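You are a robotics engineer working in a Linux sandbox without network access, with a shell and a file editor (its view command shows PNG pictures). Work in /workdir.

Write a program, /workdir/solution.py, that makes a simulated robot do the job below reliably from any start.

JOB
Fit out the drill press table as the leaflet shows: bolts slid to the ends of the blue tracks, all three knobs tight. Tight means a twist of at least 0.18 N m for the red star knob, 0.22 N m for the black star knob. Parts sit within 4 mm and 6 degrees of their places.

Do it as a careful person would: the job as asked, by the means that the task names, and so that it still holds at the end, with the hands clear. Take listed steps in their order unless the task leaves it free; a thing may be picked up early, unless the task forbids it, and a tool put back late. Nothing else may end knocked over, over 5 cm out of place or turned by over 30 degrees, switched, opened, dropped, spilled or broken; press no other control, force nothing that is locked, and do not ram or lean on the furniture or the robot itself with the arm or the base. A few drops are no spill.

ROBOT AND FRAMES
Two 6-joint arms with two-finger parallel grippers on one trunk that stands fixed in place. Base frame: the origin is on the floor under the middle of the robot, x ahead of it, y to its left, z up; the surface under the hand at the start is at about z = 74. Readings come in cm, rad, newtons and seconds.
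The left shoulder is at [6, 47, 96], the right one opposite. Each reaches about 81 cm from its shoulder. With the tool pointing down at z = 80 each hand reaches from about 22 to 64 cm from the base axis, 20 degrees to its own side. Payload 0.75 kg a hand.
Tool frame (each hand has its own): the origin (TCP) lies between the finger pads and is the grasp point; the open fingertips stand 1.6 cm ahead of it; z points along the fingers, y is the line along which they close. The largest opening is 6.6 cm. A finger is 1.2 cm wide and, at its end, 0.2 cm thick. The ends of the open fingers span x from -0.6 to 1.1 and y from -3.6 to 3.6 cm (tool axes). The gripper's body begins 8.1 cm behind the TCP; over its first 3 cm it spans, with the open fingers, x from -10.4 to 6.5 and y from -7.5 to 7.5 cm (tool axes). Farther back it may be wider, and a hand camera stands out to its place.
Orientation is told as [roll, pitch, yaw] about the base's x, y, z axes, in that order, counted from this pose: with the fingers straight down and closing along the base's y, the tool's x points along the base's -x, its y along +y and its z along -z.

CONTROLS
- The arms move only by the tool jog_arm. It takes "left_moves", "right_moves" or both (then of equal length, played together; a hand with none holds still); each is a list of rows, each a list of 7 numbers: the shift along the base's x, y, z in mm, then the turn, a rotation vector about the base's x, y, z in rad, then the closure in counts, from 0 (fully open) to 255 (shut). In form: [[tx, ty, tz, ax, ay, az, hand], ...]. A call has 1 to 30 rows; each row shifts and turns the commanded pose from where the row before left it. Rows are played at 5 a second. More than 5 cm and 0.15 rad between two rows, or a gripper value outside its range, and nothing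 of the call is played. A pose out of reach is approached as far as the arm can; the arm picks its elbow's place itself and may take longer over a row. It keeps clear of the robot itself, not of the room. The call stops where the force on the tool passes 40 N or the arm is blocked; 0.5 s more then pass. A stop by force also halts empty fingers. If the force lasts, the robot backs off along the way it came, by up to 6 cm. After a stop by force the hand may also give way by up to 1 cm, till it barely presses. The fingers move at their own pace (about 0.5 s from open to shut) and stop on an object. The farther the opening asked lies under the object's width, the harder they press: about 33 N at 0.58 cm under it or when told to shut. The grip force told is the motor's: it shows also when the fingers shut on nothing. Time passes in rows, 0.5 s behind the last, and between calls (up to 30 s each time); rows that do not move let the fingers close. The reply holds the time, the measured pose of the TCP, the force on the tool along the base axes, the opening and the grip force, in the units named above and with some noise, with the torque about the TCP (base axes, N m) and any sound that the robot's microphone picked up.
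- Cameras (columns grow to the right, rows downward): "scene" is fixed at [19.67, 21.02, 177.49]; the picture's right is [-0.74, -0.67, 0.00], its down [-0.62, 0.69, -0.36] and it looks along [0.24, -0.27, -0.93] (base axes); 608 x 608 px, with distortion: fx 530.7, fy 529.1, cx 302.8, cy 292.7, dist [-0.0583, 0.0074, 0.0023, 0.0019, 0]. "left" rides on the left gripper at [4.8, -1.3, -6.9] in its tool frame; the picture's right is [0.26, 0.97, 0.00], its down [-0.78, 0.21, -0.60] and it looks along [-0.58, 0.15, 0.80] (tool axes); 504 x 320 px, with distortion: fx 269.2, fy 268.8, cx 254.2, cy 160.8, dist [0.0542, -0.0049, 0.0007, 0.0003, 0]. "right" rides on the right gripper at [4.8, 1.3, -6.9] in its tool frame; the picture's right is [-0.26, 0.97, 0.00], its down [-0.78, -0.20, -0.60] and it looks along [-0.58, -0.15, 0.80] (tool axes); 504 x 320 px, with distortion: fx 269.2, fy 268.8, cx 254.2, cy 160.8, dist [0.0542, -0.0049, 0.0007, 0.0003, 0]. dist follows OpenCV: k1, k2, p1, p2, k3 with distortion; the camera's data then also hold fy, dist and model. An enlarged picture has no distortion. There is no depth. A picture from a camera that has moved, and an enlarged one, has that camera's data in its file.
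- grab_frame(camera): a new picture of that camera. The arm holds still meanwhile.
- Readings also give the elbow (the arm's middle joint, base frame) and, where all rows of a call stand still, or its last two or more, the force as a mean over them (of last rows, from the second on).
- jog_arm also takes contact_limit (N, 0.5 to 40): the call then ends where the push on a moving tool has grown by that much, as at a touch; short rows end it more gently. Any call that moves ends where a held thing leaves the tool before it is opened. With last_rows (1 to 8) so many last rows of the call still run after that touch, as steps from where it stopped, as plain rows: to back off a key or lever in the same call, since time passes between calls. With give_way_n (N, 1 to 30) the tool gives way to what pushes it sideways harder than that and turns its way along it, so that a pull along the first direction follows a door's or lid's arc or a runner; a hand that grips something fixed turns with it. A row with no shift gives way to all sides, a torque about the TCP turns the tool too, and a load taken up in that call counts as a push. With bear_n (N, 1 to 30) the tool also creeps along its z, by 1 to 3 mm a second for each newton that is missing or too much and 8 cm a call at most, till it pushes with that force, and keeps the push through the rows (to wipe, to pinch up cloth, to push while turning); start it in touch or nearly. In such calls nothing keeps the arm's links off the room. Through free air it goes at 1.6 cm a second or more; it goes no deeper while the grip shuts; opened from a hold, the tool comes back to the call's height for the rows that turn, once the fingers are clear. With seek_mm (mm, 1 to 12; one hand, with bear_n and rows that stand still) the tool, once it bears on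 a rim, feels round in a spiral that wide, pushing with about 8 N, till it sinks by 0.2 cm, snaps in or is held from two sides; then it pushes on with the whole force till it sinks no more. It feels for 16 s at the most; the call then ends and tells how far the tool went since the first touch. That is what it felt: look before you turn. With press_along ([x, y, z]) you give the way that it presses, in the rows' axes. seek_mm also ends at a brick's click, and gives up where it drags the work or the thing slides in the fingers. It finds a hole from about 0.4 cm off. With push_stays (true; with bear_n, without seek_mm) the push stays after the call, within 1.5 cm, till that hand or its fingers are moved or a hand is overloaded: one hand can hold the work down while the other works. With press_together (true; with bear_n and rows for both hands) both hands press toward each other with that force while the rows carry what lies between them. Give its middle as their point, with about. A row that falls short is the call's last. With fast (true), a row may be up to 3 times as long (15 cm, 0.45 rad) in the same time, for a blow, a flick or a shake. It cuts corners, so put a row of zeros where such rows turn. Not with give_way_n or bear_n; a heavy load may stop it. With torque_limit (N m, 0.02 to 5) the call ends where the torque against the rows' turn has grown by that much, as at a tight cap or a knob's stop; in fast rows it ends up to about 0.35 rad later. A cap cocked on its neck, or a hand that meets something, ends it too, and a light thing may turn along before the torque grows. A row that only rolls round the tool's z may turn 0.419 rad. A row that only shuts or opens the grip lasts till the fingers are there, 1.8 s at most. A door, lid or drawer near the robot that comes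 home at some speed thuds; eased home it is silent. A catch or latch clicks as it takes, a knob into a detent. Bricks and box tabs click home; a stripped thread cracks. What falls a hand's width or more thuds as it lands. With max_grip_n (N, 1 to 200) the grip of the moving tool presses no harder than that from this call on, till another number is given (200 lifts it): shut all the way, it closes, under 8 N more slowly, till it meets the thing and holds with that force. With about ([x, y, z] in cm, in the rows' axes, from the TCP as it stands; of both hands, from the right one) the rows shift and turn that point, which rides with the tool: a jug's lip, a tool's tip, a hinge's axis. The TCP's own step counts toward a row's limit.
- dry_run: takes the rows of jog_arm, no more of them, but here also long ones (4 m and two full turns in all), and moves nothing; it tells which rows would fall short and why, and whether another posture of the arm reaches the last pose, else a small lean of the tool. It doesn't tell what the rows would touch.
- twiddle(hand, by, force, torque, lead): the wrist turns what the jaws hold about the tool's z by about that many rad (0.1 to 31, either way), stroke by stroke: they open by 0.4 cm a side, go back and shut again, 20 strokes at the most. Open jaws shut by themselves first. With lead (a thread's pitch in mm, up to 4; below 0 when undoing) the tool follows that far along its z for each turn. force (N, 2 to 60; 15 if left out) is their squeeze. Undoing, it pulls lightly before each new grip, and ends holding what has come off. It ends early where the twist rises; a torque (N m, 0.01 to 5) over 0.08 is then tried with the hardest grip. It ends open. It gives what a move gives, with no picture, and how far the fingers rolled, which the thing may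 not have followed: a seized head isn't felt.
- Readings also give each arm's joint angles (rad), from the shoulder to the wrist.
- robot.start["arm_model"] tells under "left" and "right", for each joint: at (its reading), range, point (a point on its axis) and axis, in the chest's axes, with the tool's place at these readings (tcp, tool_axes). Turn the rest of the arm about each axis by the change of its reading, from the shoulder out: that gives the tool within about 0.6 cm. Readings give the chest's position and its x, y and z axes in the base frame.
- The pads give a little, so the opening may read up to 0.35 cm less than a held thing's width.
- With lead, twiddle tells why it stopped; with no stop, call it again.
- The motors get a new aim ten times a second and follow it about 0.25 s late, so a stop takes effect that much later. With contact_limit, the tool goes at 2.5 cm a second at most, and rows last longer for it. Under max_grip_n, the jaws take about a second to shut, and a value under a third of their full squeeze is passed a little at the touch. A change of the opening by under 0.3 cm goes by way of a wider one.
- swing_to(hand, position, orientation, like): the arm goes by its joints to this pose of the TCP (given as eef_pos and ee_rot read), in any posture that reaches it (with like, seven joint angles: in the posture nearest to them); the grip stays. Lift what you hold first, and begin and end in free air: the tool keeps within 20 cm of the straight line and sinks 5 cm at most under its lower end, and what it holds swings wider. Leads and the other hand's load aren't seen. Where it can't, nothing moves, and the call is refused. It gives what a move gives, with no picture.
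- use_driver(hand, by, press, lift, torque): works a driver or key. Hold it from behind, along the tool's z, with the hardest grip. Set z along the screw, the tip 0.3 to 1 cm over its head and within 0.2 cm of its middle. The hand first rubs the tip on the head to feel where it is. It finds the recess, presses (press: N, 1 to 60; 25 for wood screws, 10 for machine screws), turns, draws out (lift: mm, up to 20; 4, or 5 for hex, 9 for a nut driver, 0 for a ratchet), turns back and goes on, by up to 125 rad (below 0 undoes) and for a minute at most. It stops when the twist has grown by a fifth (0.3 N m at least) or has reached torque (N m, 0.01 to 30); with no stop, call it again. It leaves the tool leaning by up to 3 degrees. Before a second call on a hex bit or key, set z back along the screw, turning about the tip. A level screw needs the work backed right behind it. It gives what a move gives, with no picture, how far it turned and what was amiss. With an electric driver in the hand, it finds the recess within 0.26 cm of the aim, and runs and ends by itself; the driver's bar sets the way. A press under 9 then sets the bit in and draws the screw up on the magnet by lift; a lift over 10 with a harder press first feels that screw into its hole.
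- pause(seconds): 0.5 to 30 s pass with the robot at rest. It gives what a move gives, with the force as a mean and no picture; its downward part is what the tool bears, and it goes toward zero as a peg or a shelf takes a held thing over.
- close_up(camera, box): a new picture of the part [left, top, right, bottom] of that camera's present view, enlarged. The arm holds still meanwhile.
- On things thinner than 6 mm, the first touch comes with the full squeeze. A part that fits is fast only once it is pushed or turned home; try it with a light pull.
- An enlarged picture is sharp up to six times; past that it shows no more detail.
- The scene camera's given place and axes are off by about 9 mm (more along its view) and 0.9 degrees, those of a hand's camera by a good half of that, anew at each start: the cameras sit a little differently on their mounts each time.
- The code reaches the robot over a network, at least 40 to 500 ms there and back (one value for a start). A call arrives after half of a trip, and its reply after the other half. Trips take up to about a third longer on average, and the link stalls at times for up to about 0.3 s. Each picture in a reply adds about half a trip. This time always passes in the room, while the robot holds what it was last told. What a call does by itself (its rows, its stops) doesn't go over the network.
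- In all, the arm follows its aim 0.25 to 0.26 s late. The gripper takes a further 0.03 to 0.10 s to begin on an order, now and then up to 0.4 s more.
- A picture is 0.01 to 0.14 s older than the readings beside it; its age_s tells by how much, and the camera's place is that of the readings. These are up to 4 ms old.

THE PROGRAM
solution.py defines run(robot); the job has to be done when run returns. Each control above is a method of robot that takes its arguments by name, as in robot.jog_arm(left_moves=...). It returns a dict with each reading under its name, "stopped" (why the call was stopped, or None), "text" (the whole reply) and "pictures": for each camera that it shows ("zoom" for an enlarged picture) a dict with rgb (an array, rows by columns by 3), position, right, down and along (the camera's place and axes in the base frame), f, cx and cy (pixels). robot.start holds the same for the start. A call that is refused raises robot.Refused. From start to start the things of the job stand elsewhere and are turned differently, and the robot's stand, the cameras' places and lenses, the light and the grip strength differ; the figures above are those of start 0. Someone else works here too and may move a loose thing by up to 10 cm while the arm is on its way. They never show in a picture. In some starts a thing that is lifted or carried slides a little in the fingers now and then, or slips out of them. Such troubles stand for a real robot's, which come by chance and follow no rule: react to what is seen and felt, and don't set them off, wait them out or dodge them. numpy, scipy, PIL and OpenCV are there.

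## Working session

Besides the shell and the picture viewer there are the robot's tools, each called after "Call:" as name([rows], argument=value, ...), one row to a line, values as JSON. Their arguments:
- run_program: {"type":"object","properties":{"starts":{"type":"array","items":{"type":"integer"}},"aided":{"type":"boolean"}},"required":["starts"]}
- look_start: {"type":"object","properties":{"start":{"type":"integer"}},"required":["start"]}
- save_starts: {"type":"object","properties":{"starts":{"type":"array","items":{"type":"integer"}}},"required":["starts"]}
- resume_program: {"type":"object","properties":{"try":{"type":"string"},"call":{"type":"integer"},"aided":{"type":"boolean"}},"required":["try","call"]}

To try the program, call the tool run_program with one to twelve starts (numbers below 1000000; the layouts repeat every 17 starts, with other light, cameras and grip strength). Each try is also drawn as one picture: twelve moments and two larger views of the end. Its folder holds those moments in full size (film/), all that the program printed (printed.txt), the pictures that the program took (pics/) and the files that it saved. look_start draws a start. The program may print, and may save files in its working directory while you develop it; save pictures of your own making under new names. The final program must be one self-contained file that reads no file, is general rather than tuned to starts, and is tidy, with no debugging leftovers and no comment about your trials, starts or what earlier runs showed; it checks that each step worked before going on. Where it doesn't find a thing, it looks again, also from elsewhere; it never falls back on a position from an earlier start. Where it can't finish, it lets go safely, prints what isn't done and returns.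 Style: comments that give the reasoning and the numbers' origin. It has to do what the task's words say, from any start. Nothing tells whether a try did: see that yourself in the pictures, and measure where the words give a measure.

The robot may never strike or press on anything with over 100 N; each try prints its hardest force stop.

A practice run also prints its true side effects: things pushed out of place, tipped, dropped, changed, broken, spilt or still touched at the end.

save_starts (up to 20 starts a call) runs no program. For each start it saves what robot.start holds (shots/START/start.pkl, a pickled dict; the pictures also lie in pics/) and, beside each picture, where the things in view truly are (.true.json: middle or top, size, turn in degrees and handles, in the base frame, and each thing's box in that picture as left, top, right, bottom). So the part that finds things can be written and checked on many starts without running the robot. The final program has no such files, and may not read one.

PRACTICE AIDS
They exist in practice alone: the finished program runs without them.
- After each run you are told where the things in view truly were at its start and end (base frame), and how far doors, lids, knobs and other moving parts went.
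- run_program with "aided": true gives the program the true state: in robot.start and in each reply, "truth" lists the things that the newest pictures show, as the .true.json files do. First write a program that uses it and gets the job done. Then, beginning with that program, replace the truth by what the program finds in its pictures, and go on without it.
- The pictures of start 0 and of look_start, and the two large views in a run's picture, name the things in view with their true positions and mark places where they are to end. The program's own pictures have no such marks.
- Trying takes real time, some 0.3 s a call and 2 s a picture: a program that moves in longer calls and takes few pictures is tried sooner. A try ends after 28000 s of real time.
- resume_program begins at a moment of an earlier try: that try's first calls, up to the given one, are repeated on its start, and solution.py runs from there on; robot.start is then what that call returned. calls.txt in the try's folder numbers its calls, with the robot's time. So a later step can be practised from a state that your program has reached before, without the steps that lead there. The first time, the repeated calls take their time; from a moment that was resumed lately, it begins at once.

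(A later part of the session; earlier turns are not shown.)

```bash
cd /workdir; cat src/a_base.py src/b_solid.py src/c_parts.py
```

```text
"""Fit out the drill press table: bolts, insert, fence, washers, knobs, stop block.

The arms are soft and read some degrees off, while the fits leave about a
millimetre. So nothing is placed by the readings alone:
- Every part has a model of solids. Its edges are matched to the pictures, and
  one Kalman filter holds the parts' poses, the joints' offsets and the
  cameras' mounts.
- The joints stick. So moves are made in joint space, each command leading its
  joint by its friction, and fine moves keep all joints sliding to the end.
- The table is first slid to a place where the hands reach all of its seats.

Lengths are in cm and angles in rad. A pose is a 4 x 4 matrix.
"""
import contextlib
import functools
import itertools

import cv2
import numpy as np
from scipy import ndimage
from scipy.spatial import ConvexHull, cKDTree
from scipy.spatial.transform import Rotation

BENCH = 74.0  # height of the bench top, from the task
UP = np.array([0.0, 0.0, 1.0])
DOWN = np.diag([-1.0, 1.0, -1.0])  # the tool's axes at zero roll, pitch and yaw


class Failed(Exception):
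    """A step did not work; the message says what was found."""


class Lost(Failed):
    """A thing is not where it was thought to be."""

    def __init__(self, thing):
        super().__init__(f"the {thing.name} is not where it was")
        self.thing = thing


# ---------------------------------------------------------------- poses

def norm(v):
    return np.linalg.norm(v, axis=-1)


def unit(v):
    return np.asarray(v, float) / (norm(v)[..., None] + 1e-12)


def wrap(angle, period=2 * np.pi):
    return (angle + period / 2) % period - period / 2


def turn(vector):
    return cv2.Rodrigues(np.asarray(vector, float))[0]


def turn_of(matrix):
    return Rotation.from_matrix(matrix).as_rotvec()


def pose(axes=np.eye(3), place=(0, 0, 0)):
    result = np.eye(4)
    result[:3, :3], result[:3, 3] = axes, place
    return result


def shift(x=0.0, y=0.0, z=0.0):
    return pose(place=(x, y, z))


def level(x, y, z, yaw):
    return pose(turn(UP * yaw), (x, y, z))


def spread_over(T, shifts):
    """Copies of a pose, moved in the room by each of the shifts."""
    result = np.tile(T, (len(shifts), 1, 1))
    result[:, :3, 3] += shifts
    return result


def grid(xs, ys):
    """Level points, one for each pair of an x and a y."""
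    return np.stack(np.meshgrid(xs, ys, [0.0], indexing="ij"), -1)[:, :, 0]


def inset(points, outline):
    """How far each point lies inside a convex outline that runs counterclockwise."""
    inward = unit(np.cross(UP, np.roll(outline, -1, 0) - outline))
    return (points @ inward.T - (outline * inward).sum(1)).min(-1)


def yaw_of(T):
    return np.arctan2(T[1, 0], T[0, 0])


def inv(T):
    return pose(T[:3, :3].T, -T[:3, :3].T @ T[:3, 3])


def apply(T, points):
    return np.asarray(points, float) @ T[:3, :3].T + T[:3, 3]


def step(six):
    """The small motion (shift, rotation vector) as a pose."""
    return pose(turn(six[3:]), six[:3])


def step_of(T):
    return np.r_[T[:3, 3], turn_of(T[:3, :3])]


def squared(columns):
    """The rotation nearest to three rounded axes."""
    u, _, v = np.linalg.svd(np.array(columns, float).T)
    return u @ v


# ---------------------------------------------------------------- solids

# A colour is (mean log brightness, log red/green, log blue/green), measured in
# pictures against the bench mat beside it, so light and colour cast drop out.
# The last number is how far the brightness strays. Steel is grey on top, but
# its sides mirror the room, and may be brighter or darker than anything.
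COLOURS = {
    "bench": (0.0, 0.0, 0.0, 0.2), "birch": (0.45, 0.2, -0.15, 0.2),
    "pocket": (0.1, 0.2, -0.17, 0.3), "blue": (-0.03, -0.5, 0.39, 0.2),
    "slot": (-0.35, -0.5, 0.4, 0.3), "cherry": (0.17, 0.5, -0.24, 0.2),
    "scale": (0.25, 0.26, -1.2, 0.25), "fibre": (0.09, 0.37, -0.22, 0.2),
    "walnut": (-0.14, 0.34, -0.06, 0.2), "bore": (-0.8, 0.45, -0.3, 0.5),
    "grey": (0.35, 0.08, 0.08, 0.2), "recess": (-0.4, 0.07, 0.1, 0.4),
    "steel": (0.4, 0.08, 0.09, 0.45), "mirror": (0.4, 0.08, 0.09, 1.0),
    "brass": (-0.1, 0.32, -0.54, 0.3),
    "black": (-0.8, 0.1, 0.07, 0.3), "red": (-0.35, 1.25, 0.0, 0.25),
    "gold": (0.3, 0.3, -0.5, 0.35), "thread": (-0.8, 0.55, -0.65, 0.5),
    "finger": (-0.6, 0.14, 0.03, 0.7), "paper": (0.75, 0.08, 0.05, 0.2),
}
PAINT = {name: i for i, name in enumerate(COLOURS)}
PALETTE = np.array(list(COLOURS.values()))
# Side faces are darker than tops by this much; the rounded knobs show no such edge.
SHADE = np.array([0 if name in ("black", "red", "mirror") else 0.5 for name in COLOURS])
FAR = 1e6  # the depth of a ray that hits nothing


class Prism:
    """A convex solid between two level polygons, corners counterclockwise.

    A cut is taken away from the shape's other solids and paints what it bares.
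    A solid that is not sharp hides things, but its edges are not looked for.
    A telling one must be found, as it alone shows which way round its shape is.
    """

    def __init__(self, outline, z0, z1, colour, top=None, cut=False, sharp=True, telling=False):
        self.paint, self.cut, self.sharp, self.telling = PAINT[colour], cut, sharp, telling
        low = np.c_[outline, np.full(len(outline), z0)]
        high = np.c_[outline if top is None else top, np.full(len(outline), z1)]
        sides = unit(np.cross(np.roll(low, -1, 0) - low, high - low))
        self.normals = np.r_[sides, [UP, -UP]]
        self.offsets = np.r_[(sides * low).sum(1), z1, -z0]
        self.corners = np.r_[low, high]
        self.lines = [np.array(line) for a, b in
                      ((low, np.roll(low, -1, 0)), (high, np.roll(high, -1, 0)), (low, high))
                      for line in zip(a, b)]

    def edges(self, eye):
        return self.lines

    def distance(self, points):
        """A lower bound on the nearest point's distance; below zero if one is inside."""
        return (points @ self.normals.T - self.offsets).max(1).min(initial=FAR)

    def span(self, eye, rays):
        """Where each ray enters and leaves, and the normals that face it there."""
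        rate = rays @ self.normals.T
        depth = (self.offsets - self.normals @ eye) / np.where(abs(rate) < 1e-9, 1e-9, rate)
        enter, leave = np.where(rate < 0, depth, -FAR), np.where(rate >= 0, depth, FAR)
        return (enter.max(1), leave.min(1),
                self.normals[enter.argmax(1)], -self.normals[leave.argmin(1)])


class Round(Prism):
    """An upright cylinder."""

    def __init__(self, radius, z0, z1, colour, at=(0, 0), **kind):
        self.radius, self.at, self.heights = radius, np.array(at, float), (z0, z1)
        x, y = at
        super().__init__(rectangle(x - radius, x + radius, y - radius, y + radius),
                         z0, z1, colour, **kind)

    def rim(self, angles, z):
        return np.c_[self.at + self.radius * np.c_[np.cos(angles), np.sin(angles)],
                     np.broadcast_to(z, len(angles))]

    def edges(self, eye):
        rims = [self.rim(np.linspace(k, k + 1, 13) * np.pi / 2, z)
                for z in self.heights for k in range(4)]
        away = eye[:2] - self.at
        if norm(away) <= self.radius:
            return rims
        towards, half = np.arctan2(away[1], away[0]), np.arccos(self.radius / norm(away))
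        return rims + [self.rim(np.full(2, towards + s * half), self.heights) for s in (-1, 1)]

    def span(self, eye, rays):
        enter, leave, front, back = super().span(eye, rays)
        away, flat = eye[:2] - self.at, rays[:, :2]
        a, b = (flat * flat).sum(1) + 1e-12, flat @ away
        root = b * b - a * (away @ away - self.radius ** 2)
        near, far = ((-b + s * np.sqrt(abs(root))) / a for s in (-1, 1))
        out = [np.c_[(away + flat * t[:, None]) / self.radius, 0 * t] for t in (near, far)]
        return (np.where(root > 0, np.maximum(enter, near), FAR), np.minimum(leave, far),
                np.where((near > enter)[:, None], out[0], front),
                np.where((far < leave)[:, None], -out[1], back))


def rectangle(x0, x1, y0, y1):
    x0, x1, y0, y1 = *sorted((x0, x1)), *sorted((y0, y1))
    return np.array([(x0, y0), (x1, y0), (x1, y1), (x0, y1)], float)


def block(length, width, z0, z1, colour, at=(0, 0), **kind):
    return Prism(rectangle(-length / 2, length / 2, -width / 2, width / 2) + at,
                 z0, z1, colour, **kind)


class Shape:
    """Solids less cuts. It looks the same after a turn by its period."""

    def __init__(self, solids, period=2 * np.pi):
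        self.solids, self.period = solids, period
        corners = np.concatenate([s.corners for s in solids if not s.cut])
        self.low, self.high = corners.min(0), corners.max(0)
        self.hull = Prism(rectangle(self.low[0], self.high[0], self.low[1], self.high[1]),
                          self.low[2], self.high[2], "bench")
        self.radius = norm(corners[:, :2]).max()
        self.top = self.from_above(min(0.8, self.radius / 5), 0)[0]

    def from_above(self, pitch, border):
        """Points on the top surface, their paints, and the points of the border around."""
        axes = [np.linspace(a - border + 0.01, b + border - 0.01,
                            int((b - a + 2 * border) / pitch) + 2)
                for a, b in zip(self.low[:2], self.high[:2])]
        points = grid(*axes).reshape(-1, 3)
        depth, paint, _ = self.cast(1e4 * UP, points / 1e4 - UP)
        hit = depth < FAR
        points[hit, 2] = 1e4 - depth[hit]
        return points[hit], paint[hit], points[~hit]

    def cast(self, eye, rays):
        """The depth, paint and normal that each ray meets first."""
        depth, paint = np.full(len(rays), FAR), np.zeros(len(rays), int)
        normal = np.tile(UP, (len(rays), 1))
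        enter, leave = self.hull.span(eye, rays)[:2]
        near = np.flatnonzero((enter <= leave) & (leave > 0))
        if not len(near):
            return depth, paint, normal
        spans = [(s, s.span(eye, rays[near])) for s in self.solids]
        cuts = [(s.paint, span) for s, span in spans if s.cut]
        for solid, (enter, leave, facing, _) in spans:
            if solid.cut:
                continue
            colour = np.full(len(near), solid.paint)
            for cut_paint, (begin, end, _, wall) in cuts * 2:  # twice: cuts overlap
                inside = (begin <= enter) & (enter < end)
                if inside.any():
                    enter = np.where(inside, end, enter)
                    facing = np.where(inside[:, None], wall, facing)
                    colour[inside] = cut_paint
            hit = (0 < enter) & (enter < leave) & (enter < depth[near])
            depth[near[hit]], paint[near[hit]] = enter[hit], colour[hit]
            normal[near[hit]] = facing[hit]
        return depth, paint, normal


# ---------------------------------------------------------------- parts
# Sizes are measured in enlarged pictures and in the leaflet's view from above.
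# Each part's origin is the middle of its foot. The table's x runs along the
# fence, and its y along the tracks, from their mouths to their ends.

SKIN = 0.002  # lets a cut or an inlay break the surface that it lies in
TABLE_TOP = 2.4
TRACK_X, TRACK_MOUTH, TRACK_END = 9.5, -9.5, 7.44
CHANNEL_FLOOR, CHANNEL_ROOF = TABLE_TOP - 0.82, TABLE_TOP - 0.28
POCKET_Y, POCKET_WIDTH, POCKET_FLOOR = -1.2, 5.74, 1.0
BOLT_LENGTH, HEAD_LENGTH, HEAD_HEIGHT = 5.4, 2.4, 0.35
FENCE_Y = TRACK_END - HEAD_LENGTH / 2  # where the bolts stand when they are home
FENCE_TOP, STUD_X, STUD_TOP = 3.6, 2.5, 5.6
BLOCK_ROOF, BLOCK_TOP = 2.62, 3.8
WASHER_TOP, KNOB_TOP = 0.25, 2.2
BOARD_TOP, BOLT_SEAT, RIB_TOP = 1.4, 0.5, 2.2


def table_shape():
    top, at = TABLE_TOP, (0, POCKET_Y)
    solids = [block(28, 19, 0, top, "birch")]
    for length, width in ((POCKET_WIDTH, POCKET_WIDTH), (9.36, 2.36)):
        # The rim's 1 mm chamfer is as bright as the top; the edge shows below it.
        solids += [block(length, width, POCKET_FLOOR, top - 0.1, "pocket", at, cut=True),
                   block(length, width, top - 0.1 - SKIN, top + SKIN, "birch", at, cut=True,
                         sharp=False, top=at + rectangle(-0.5, 0.5, -0.5, 0.5)
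                         * (length + 0.2, width + 0.2))]
    for x in (-TRACK_X, TRACK_X):
        def strip(half, out, end=TRACK_END):
            return rectangle(x - half, x + half, TRACK_MOUTH - out, end)
        flare = strip(0.6, 2 * SKIN, TRACK_MOUTH + 0.45)
        flare[2:, 0] = x + 0.43, x - 0.43
        solids += [Prism(strip(0.955, SKIN), top - 0.95, top + SKIN, "blue"),
                   Prism(strip(0.87, 2 * SKIN), CHANNEL_FLOOR, CHANNEL_ROOF, "slot", cut=True),
                   Prism(strip(0.435, 2 * SKIN), CHANNEL_ROOF - SKIN, top + 2 * SKIN, "slot",
                         cut=True),
                   Prism(flare, CHANNEL_ROOF - SKIN, top + 2 * SKIN, "slot", cut=True)]
    return Shape(solids)


def octagon(radius):
    angles = np.arange(8) * np.pi / 4
    return radius * np.c_[np.cos(angles), np.sin(angles)]


def rod(radius, z0, z1, at=(0, 0), **kind):
    """A threaded rod with a chamfered, flat end."""
    return [Round(radius, z0, z1 - 0.18, "mirror", at, **kind),
            Prism(at + octagon(radius), z1 - 0.18, z1 - SKIN, "mirror",
                  top=at + octagon(radius - 0.1), sharp=False),
            Round(radius - 0.1, z1 - SKIN, z1, "steel", at, **kind)]


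def bolt_shape():
    nose = [(0.65, 0.75), (0.25, HEAD_LENGTH / 2), (-0.25, HEAD_LENGTH / 2), (-0.65, 0.75)]
    head = np.r_[nose, -np.array(nose)]
    return Shape([Prism(head, 0, HEAD_HEIGHT - SKIN, "mirror"),
                  Prism(head, HEAD_HEIGHT - SKIN, HEAD_HEIGHT, "steel"),
                  *rod(0.395, HEAD_HEIGHT, BOLT_LENGTH)], np.pi)


def fence_shape():
    solids = [block(28, 4, 0, FENCE_TOP, "cherry"),
              block(27.2, 2 * SKIN, 2.04, 3.26, "scale", (0, -2)),
              *rod(0.29, FENCE_TOP, STUD_TOP, (STUD_X, 0), telling=True)]
    sunk = FENCE_TOP - 0.18
    for at in ((-TRACK_X, 0), (TRACK_X, 0)):  # the holes are countersunk
        solids += [Prism(at + octagon(0.5), sunk - SKIN, FENCE_TOP + SKIN, "cherry",
                         top=at + octagon(0.75), cut=True, sharp=False),
                   Round(0.455, -SKIN, sunk, "bore", at, cut=True)]
    return Shape(solids)


def knob_shape(radius, hub, ring, colour):
    """A star of six barrel-shaped lobes on a hub, with a brass thread that shows on top."""
    solids = [Round(0.76 * radius, 1.0, KNOB_TOP, colour, sharp=False),
              Round(hub, 0, 1.0, colour),
              Round(ring, 0, KNOB_TOP + SKIN, "gold"),
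              Round(0.81 * ring, -SKIN, KNOB_TOP + 2 * SKIN, "thread", cut=True)]
    for a in np.arange(6) * np.pi / 3:
        solids.append(Round(radius / 4, 1.15, 1.87, colour,
                            0.75 * radius * np.array([np.cos(a), np.sin(a)])))
    return Shape(solids, np.pi / 3)


TABLE, BOLT, FENCE = table_shape(), bolt_shape(), fence_shape()
BLACK_KNOB, RED_KNOB = knob_shape(2.0, 0.92, 0.543, "black"), knob_shape(1.5, 0.8, 0.44, "red")
INSERT = Shape([block(5.6, 5.6, 0, TABLE_TOP - POCKET_FLOOR, "fibre")], np.pi / 2)
WASHER = Shape([Round(1.2, 0, WASHER_TOP, "brass"),
                Round(0.47, -SKIN, WASHER_TOP + SKIN, "brass", cut=True)], np.pi / 12)
STOP_BLOCK = Shape([block(3.6, 6.4, 0, BLOCK_TOP, "walnut"),
                    block(3.6 + SKIN, 4.2, -SKIN, BLOCK_ROOF, "walnut", cut=True),
                    Round(0.365, BLOCK_ROOF - SKIN, BLOCK_TOP + SKIN, "bore", cut=True)], np.pi)
BOLT_PLACES, WASHER_PLACES = (-7.5, -2.5), (2.5, 7.5)  # along the hardware board
BOARD = Shape([block(20, 6, 0, BOARD_TOP, "grey")]
              + [block(1.52, 2.62, BOLT_SEAT, BOARD_TOP + SKIN, "recess", (x, 0), cut=True)
                 for x in BOLT_PLACES]
              + [block(0.96, 5.0, BOARD_TOP, RIB_TOP, "grey", (x, 0)) for x in WASHER_PLACES])
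LEAFLET = Shape([Prism(rectangle(-21, 21, -0.1, 0.1), 0, 26.5, "paper",  # A3, leaning back
                       top=rectangle(-21, 21, 13.3, 13.5))])

DECKS = {TABLE: TABLE_TOP, FENCE: FENCE_TOP, BOARD: BOARD_TOP}  # where a thing may come to lie

TIP = 1.6  # the fingertips' lead on the TCP, from the task
TIP_ENDS = np.array([(-0.05, 0, TIP), (0.94, 0, TIP)])


@functools.lru_cache(64)
def jaws_shape(gap):
    """Both fingers in the tool's axes: wedges, as fitted to their outline at three openings."""
    def section(z, side):
        back = TIP - z
        return rectangle(TIP_ENDS[0, 0] - 0.348 * back, TIP_ENDS[1, 0] + 0.203 * back,
                         side * (gap / 2 + 0.094 * back), side * (gap / 2 + 0.145 + 0.426 * back))
    return Shape([Prism(section(z0, side), z0, z1, "finger", top=section(z1, side), sharp=z1 > 0)
                  for z0, z1 in ((-1.5, TIP), (-6, -1.5)) for side in (-1, 1)])


# The gripper's body, as the task gives it, and the camera on its side.
HAND = [Prism(rectangle(-10.4, 6.5, -7.5, 7.5), -22, -8.1, "finger"),
        Prism(rectangle(2.8, 7.0, -3.5, 3.5), -8.1, -6.0, "finger")]
```

```bash
cd /workdir; cat src/f_arm.py
```

```text
# ---------------------------------------------------------------- arms

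JOINTS = [0, 1, 3, 4, 5, 6]  # the readings' third joint is a fixed one
TICK = 2 * np.pi / 4096  # the step in which the joint readings change
OPENING = 6.6
# How far a joint's command must lead before the joint follows, and how far
# gravity offsets that band, as measured in moves back and forth. The shoulder's
# figures grow with its load; these hold with the hand 50 cm out.
FRICTION = np.array([2.3, 19, 7.5, 3, 4, 3.5]) * 1e-3
SAG = np.array([0, -25, -6.5, 0, 0, 0]) * 1e-3
# The wrist stays this far inside its full reach. At half of that, the elbow's
# friction alone reads as the 40 N that stop the arm.
STRETCH = 1.4


def off_platform(T):
    """The room between the hand and the robot's own platform, as dry_run outlines it."""
    body = T[..., :3, 3] - 8 * T[..., :3, 2]
    return body[..., 0] + 0.5 * body[..., 2] - 3 * abs(T[..., 0, 1]) - 65.3


class Chain:
    """The arm's nominal kinematics, from the model that the robot gives."""

    def __init__(self, model, chest):
        self.at = np.array(model["at"])[JOINTS]
        self.points = apply(chest, np.array(model["point"])[JOINTS])
        self.axes = unit(np.array(model["axis"])[JOINTS] @ chest[:3, :3].T)
        self.tool = chest @ pose(squared(model["tool_axes"]), model["tcp"])
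        self.shoulder, elbow, wrist = self.points[[1, 2, 4]]
        self.upper, self.fore = norm(elbow - self.shoulder), norm(wrist - elbow)
        self.hand = norm(self.tool[:3, 3] - wrist)
        self.zero = self.at[:3] - self.reach_out(wrist)
        self.fore_sign = np.sign(self.axes[3] @ (wrist - elbow))

    def forward(self, q):
        """The tool's pose, and its Jacobian in the base's axes."""
        T, axes, points = np.eye(4), np.zeros((6, 3)), np.zeros((6, 3))
        for i, (axis, point) in enumerate(zip(self.axes, self.points)):
            axes[i], points[i] = T[:3, :3] @ axis, apply(T, point)
            R = turn(axis * (q[i] - self.at[i]))
            T = T @ pose(R, point - R @ point)
        T = T @ self.tool
        return T, np.c_[np.cross(axes, T[:3, 3] - points), axes].T

    def reach_out(self, wrist):
        """Waist, shoulder and elbow for a wrist point, by the law of cosines."""
        d = wrist - self.shoulder
        out, far = norm(d[:2]), norm(d)
        upper = np.arctan2(d[2], out) + np.arccos(np.clip(
            (self.upper ** 2 + far ** 2 - self.fore ** 2) / (2 * self.upper * far), -1, 1))
        fore = np.arctan2(d[2] - self.upper * np.sin(upper), out - self.upper * np.cos(upper))
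        return np.array([np.arctan2(d[1], d[0]) * self.axes[0, 2], -upper, upper - fore])

    def spare(self, T):
        """How much farther out the wrist could go, for each of the tool poses T."""
        wrist = T[..., :3, 3] - self.hand * T[..., :3, 2]
        return self.upper + self.fore - norm(wrist - self.shoulder)

    def strain(self, T, margin=0.0):
        """A cost for each tool pose: for lean, stretch and twist; endless where out of reach."""
        along, spare = T[..., :3, 2], self.spare(T)
        out = T[..., :3, 3] - self.hand * along - self.shoulder
        far, out = norm(out), unit(out)
        side = unit(np.cross(UP, out))
        drop = np.arccos(np.clip((self.fore ** 2 + far ** 2 - self.upper ** 2)
                                 / (2 * self.fore * far), -1, 1))[..., None]
        fore = out * np.cos(drop) - np.cross(out, side) * np.sin(drop)
        bend = np.arccos(np.clip((fore * along).sum(-1), -1, 1))
        roll = np.arctan2((along * side).sum(-1), (along * np.cross(side, fore)).sum(-1))
        # The cosine of the last joint's angle: 1 with the camera on the shoulder's side.
        facing = (T[..., :3, 1] * unit(np.cross(fore, along))).sum(-1)
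        cost = (6 * (1 + along[..., 2]) + 0.12 * np.maximum(0, 3 + margin - spare)
                + 0.1 * (1 - facing) ** 2 + 0.1 * roll ** 2 + np.maximum(0, 0.7 - bend))
        # The wrist is singular with the tool along the forearm; the rest are the joints' ends.
        return np.where((spare > STRETCH + margin) & (off_platform(T) > margin) & (far > 20)
                        & (bend > 0.35) & (bend < 2.0) & (abs(roll) < 1.8)
                        & (facing > 0.03 * margin - 0.965), cost, np.inf)

    def inverse(self, T):
        along = T[:3, 2]
        q = np.r_[self.zero + self.reach_out(T[:3, 3] - self.hand * along), 0, 0, 0]
        fore, pitch = self.forward(q)[1][3:, 3:5].T
        fore = fore * self.fore_sign
        q[3] = self.fore_sign * np.arctan2(along @ pitch, along @ np.cross(pitch, fore))
        q[4] = np.arccos(along @ fore)
        now, J = self.forward(q)
        q[5] = turn_of(T[:3, :3] @ now[:3, :3].T) @ J[3:, 5]
        for _ in range(2):  # Newton steps take out the rounding in the model
            now, J = self.forward(q)
            miss = np.r_[T[:3, 3] - now[:3, 3], turn_of(T[:3, :3] @ now[:3, :3].T)]
            q += np.clip(np.linalg.lstsq(J, miss, rcond=None)[0], -0.05, 0.05)
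        return q


class Arm(Frame):
    """One arm. As a frame it is the tool's true pose: the readings, corrected."""

    # What the offsets leave unexplained; it changes over some 10 cm of travel.
    UNEXPLAINED = np.array([0.05, 0.05, 0.04, 0.0015, 0.0015, 0.0015])

    def __init__(self, robot, belief, side):
        super().__init__(belief, spread=self.UNEXPLAINED)
        self.robot, self.side, start = robot, side, robot.start
        self.chain = Chain(start["arm_model"][side],
                           pose(squared(start["chest axes"]), start["chest position"]))
        # The task's "some millimetres and 2 to 6 degrees" lie mostly in the wrist.
        self.offsets = belief.add([0.015, 0.012, 0.015, 0.05, 0.05, 0.05])
        self.footing = belief.add([0.2, 0.2, 0.2, 0.004, 0.004, 0.0])
        self.q = np.array(start[side + "_joint angles"])[JOINTS]
        self.held, self.closure, self.parked = None, 0, False
        self.jaws = Thing(belief, "fingers", jaws_shape(OPENING))
        self.jaws.put(np.eye(4), np.zeros(6), self)
        self.note(start)
        self.command = self.goal = self.q  # the last move's, in joint angles
        self.way = np.zeros(6)  # in which each joint last went: -1, 0 or 1
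        self.trim, self.trials = np.zeros(6), 0  # learnt for the commands, from so many glides
        self.view = Picture(start["pictures"][side], None)
        self.mount = inv(self.chain.forward(self.q)[0]) @ self.view.read
        self.camera = Frame(belief, self.mount, [0.38, 0.3, 0.6, 0.005, 0.005, 0.005], self)

    # ---- where it is

    def slots(self):
        return np.r_[self.own, self.offsets, self.footing]

    def stand(self, x):
        return shift(*self.chain.shoulder) @ step(x[self.footing]) @ shift(*-self.chain.shoulder)

    def pose(self, x=None, q=None):
        x, q = self.belief.x if x is None else x, self.q if q is None else q
        return self.stand(x) @ self.chain.forward(q + x[self.offsets])[0] @ self.local(x)

    def joints_for(self, T):
        """The readings at which the tool truly is at T."""
        x = self.belief.x
        return self.chain.inverse(inv(self.stand(x)) @ T @ inv(self.local())) - x[self.offsets]

    def drawn_in(self, T, spare=0.7 * STRETCH):
        """T, moved towards the shoulder as far as it takes to be in reach."""
        inward = unit((self.chain.shoulder - T[:3, 3]) * (1, 1, 0))
        tried = spread_over(T, np.outer(np.arange(0, 30, 0.2), inward))
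        return tried[(self.chain.spare(tried) > spare).argmax()]

    def moved_to(self, read):
        q = self.chain.inverse(read)
        change, self.q = abs(q - self.q), q
        kept = np.exp(-(change @ [6, 6, 3, 2, 2, 2]))
        T, J = self.chain.forward(q)
        J = np.r_[T[:3, :3].T @ J[:3], T[:3, :3].T @ J[3:]]
        rounding = J * np.where(change > TICK / 2, TICK / 3, TICK / 8)
        self.belief.fade(self.own, kept, (1 - kept ** 2) * np.diag(self.UNEXPLAINED ** 2)
                         + rounding @ rounding.T)

    def note(self, reply):
        self.reply, self.gap = reply, reply[self.side + "_finger_gap"]
        self.moved_to(pose(Rotation.from_euler("xyz", reply[self.side + "_ee_rot"]).as_matrix()
                           @ DOWN, reply[self.side + "_eef_pos"]))
        self.jaws.shape = jaws_shape(round(self.gap, 2))

    def picture(self, point=None, size=None):
        """A new picture; with a point, an enlargement of size cm around it."""
        if point is None:
            data = self.robot.grab_frame(camera=self.side)["pictures"][self.side]
        else:
            data = enlarge(self.robot, self.side, self.view,
                           apply(inv(self.camera.pose()), point), size)
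        picture = Picture(data, self.camera)
        self.moved_to(picture.read @ inv(self.mount))
        picture.cover([self.jaws])
        return picture

    # ---- how it moves

    def send(self, control, command, **details):
        """Call a control that ends at this joint command. False if the robot cut it short."""
        self.note(control(**details))
        stopped, self.command = self.reply["stopped"], command
        if stopped:  # the robot then takes a pose near the one it reads as its command
            self.command, self.goal, self.way = self.q, self.q, np.zeros(6)
        if self.held and self.gap < 0.3 * self.held.width:
            part, self.held = self.held, None
            part.put_back()
            raise Lost(part)
        return not stopped

    def play(self, commands, **options):
        """Send joint commands, one to a row."""
        poses = [self.chain.forward(q)[0] for q in [self.command, *commands]]
        rows = [[*(10 * (b[:3, 3] - a[:3, 3])).tolist(),
                 *turn_of(b[:3, :3] @ a[:3, :3].T).tolist(), self.closure]
                for a, b in zip(poses, poses[1:])]
        return all(self.send(self.robot.jog_arm, commands[:i + 30][-1], **options,
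                             **{self.side + "_moves": rows[i:i + 30]})
                   for i in range(0, len(rows), 30))

    def anchor(self, q):
        """Set the command anew, for readings q close by. Rows are relative, so it drifts."""
        self.way, self.trim, self.trials = np.zeros(6), np.zeros(6), 0
        command = q + self.lead(q)
        T = self.chain.forward(command)[0]
        with contextlib.suppress(self.robot.Refused):  # the old command will do
            self.send(self.robot.swing_to, command, hand=self.side, position=T[:3, 3].tolist(),
                      orientation=Rotation.from_matrix(T[:3, :3] @ DOWN).as_euler("xyz").tolist(),
                      like=np.insert(command, 2, 0).tolist())

    def between(self, a, b, stride):
        """Joint commands from a to b, within jog_arm's limits of 5 cm and 0.15 rad."""
        poses = [self.chain.forward(q)[0] for q in np.linspace(a, b, 9)]
        size = np.array([step_of(inv(s) @ t) for s, t in zip(poses, poses[1:])])
        count = 8 * max(norm(size[:, :3]).max() / stride, norm(size[:, 3:]).max() / 0.135)
        return list(np.linspace(a, b, int(count) + 2)[1:])

    def lead(self, q):
        """How far the commands must lead the readings q, for the way that each joint goes."""
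        load = np.ones(6)
        load[1] = norm((self.chain.forward(q)[0][:3, 3] - self.chain.shoulder)[:2]) / 50
        return self.trim + load * (SAG + self.way * FRICTION)

    def follow(self, goals, stride=4.0, onward=False, **options):
        """Go through these readings: from where the arm is, or onward from its last goal."""
        commands, here, self.goal = [self.command], self.goal if onward else self.q, goals[-1]
        for goal in goals:
            moving, before = abs(goal - here) > TICK, self.way
            self.way = np.where(moving, np.sign(goal - here), before)
            if (self.way != before)[:3].any() and abs(goal - here).max() < 0.2:
                commands += self.between(commands[-1], here + self.lead(here), 4.5)  # the slack
            commands += self.between(commands[-1], goal + self.lead(goal), stride)
            here = np.where(moving, goal, here)
        return self.play(commands[1:] + commands[-1:], **options)  # and a row to come to rest

    def relax(self):
        """Stop pushing, so that the hand does not spring away when it lets go."""
        self.way = np.zeros(6)
        self.follow([self.q])

    def miss(self, T, point):
        """How far a point of the tool has still to go, and the tool to turn, to get to T."""
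        now = self.pose()
        return np.r_[apply(T, point) - apply(now, point), turn_of(T[:3, :3] @ now[:3, :3].T)]

    def glide(self, T, point, beyond=0.0, back=UP):
        """Bring a point of the tool down to its place at T, and so many cm of height beyond it.

        It comes from the direction back. A joint that hardly moves stops anywhere
        within its friction, some millimetres off. So the hand rocks over the point
        on its last 1.6 cm: with all joints sliding, the point strays by only 0.7 mm.
        """
        place = apply(T, point)
        out = unit((place - self.chain.shoulder) * (1, 1, 0))
        rock = 0.017 * out + 0.006 * np.cross(UP, out)  # per cm: two slips of waist and elbow
        poses = [self.drawn_in(pose(turn(rock * h), place + h * back) @ shift(*-place) @ T)
                 for h in np.linspace(1.6, -beyond, int(5.5 + beyond / 0.4))]
        return self.follow(self.line(poses[0]) + [self.joints_for(X) for X in poses], 1.5)

    def settle(self, T, point, tolerance=0.07, tries=2, back=UP):
        """Glide to T through free air, and trim the commands by the mean of what they miss."""
        for _ in range(tries):
            if not self.glide(T, point, back=back):
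                break
            self.trials = min(self.trials + 1, 3)
            self.trim = np.clip(self.trim + (self.goal - self.q) / (self.trials + 0.15),
                                -0.035, 0.035)
            if (abs(self.miss(T, point)[:3]) < tolerance).all():
                break

    def line(self, T, start=None, pitch=2.0):
        """Readings along the straight way to T, every pitch cm."""
        start = self.pose() if start is None else start
        move, swing = T[:3, 3] - start[:3, 3], turn_of(T[:3, :3] @ start[:3, :3].T)
        count = int(max(norm(move) / pitch, norm(swing) / 0.1)) + 1
        return [self.joints_for(self.drawn_in(
                    pose(turn(swing * s) @ start[:3, :3], start[:3, 3] + move * s)))
                for s in np.arange(1, count + 1) / count]

    def roll(self, by, pace=0.4):
        """Turn the last joint alone, by pace rad to a row, and stand still for two rows."""
        share = np.r_[np.linspace(0, 1, int(abs(by) / pace) + 2)[1:], 1, 1]
        return self.play(list(self.command + np.outer(share, by * np.eye(6)[5])))

    def twist(self):
        """The torque against a clockwise turn of the fingers, as the motors tell it."""
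        return -np.dot(self.reply[self.side + "_torque"], self.chain.forward(self.q)[0][:3, 2])

    def sees(self, T, point):
        """Whether a point would show well inside the picture with the tool at T."""
        return self.view.shows(self.view.project(apply(inv(T @ self.camera.local()), point)), 50)

    def grip(self, gap):
        """Open or shut to this gap; the fingers stop on what is between them."""
        self.closure = float(np.clip(255 * (1 - gap / OPENING), 0, 255))
        self.play([self.command] * 4, max_grip_n=200)


def pointing(place, heading, tilt):
    """A tool pose that leans by tilt about its closing axis, pointing out along heading."""
    return pose(turn(UP * heading) @ turn([0, -tilt, 0]) @ DOWN, place)


def enlarge(robot, name, view, point, size):
    """A close-up, size cm high, of a point in the camera's axes; sharp up to six times."""
    half = view.size / 2 * np.clip(size * view.f[1] / point[2] / view.size[1], 1 / 6, 1)
    middle = np.clip(view.project(point), half, view.size - half)
    box = np.rint(np.r_[middle - half, middle + half]).astype(int).tolist()
    return robot.close_up(camera=name, box=box)["pictures"]["zoom"]
```

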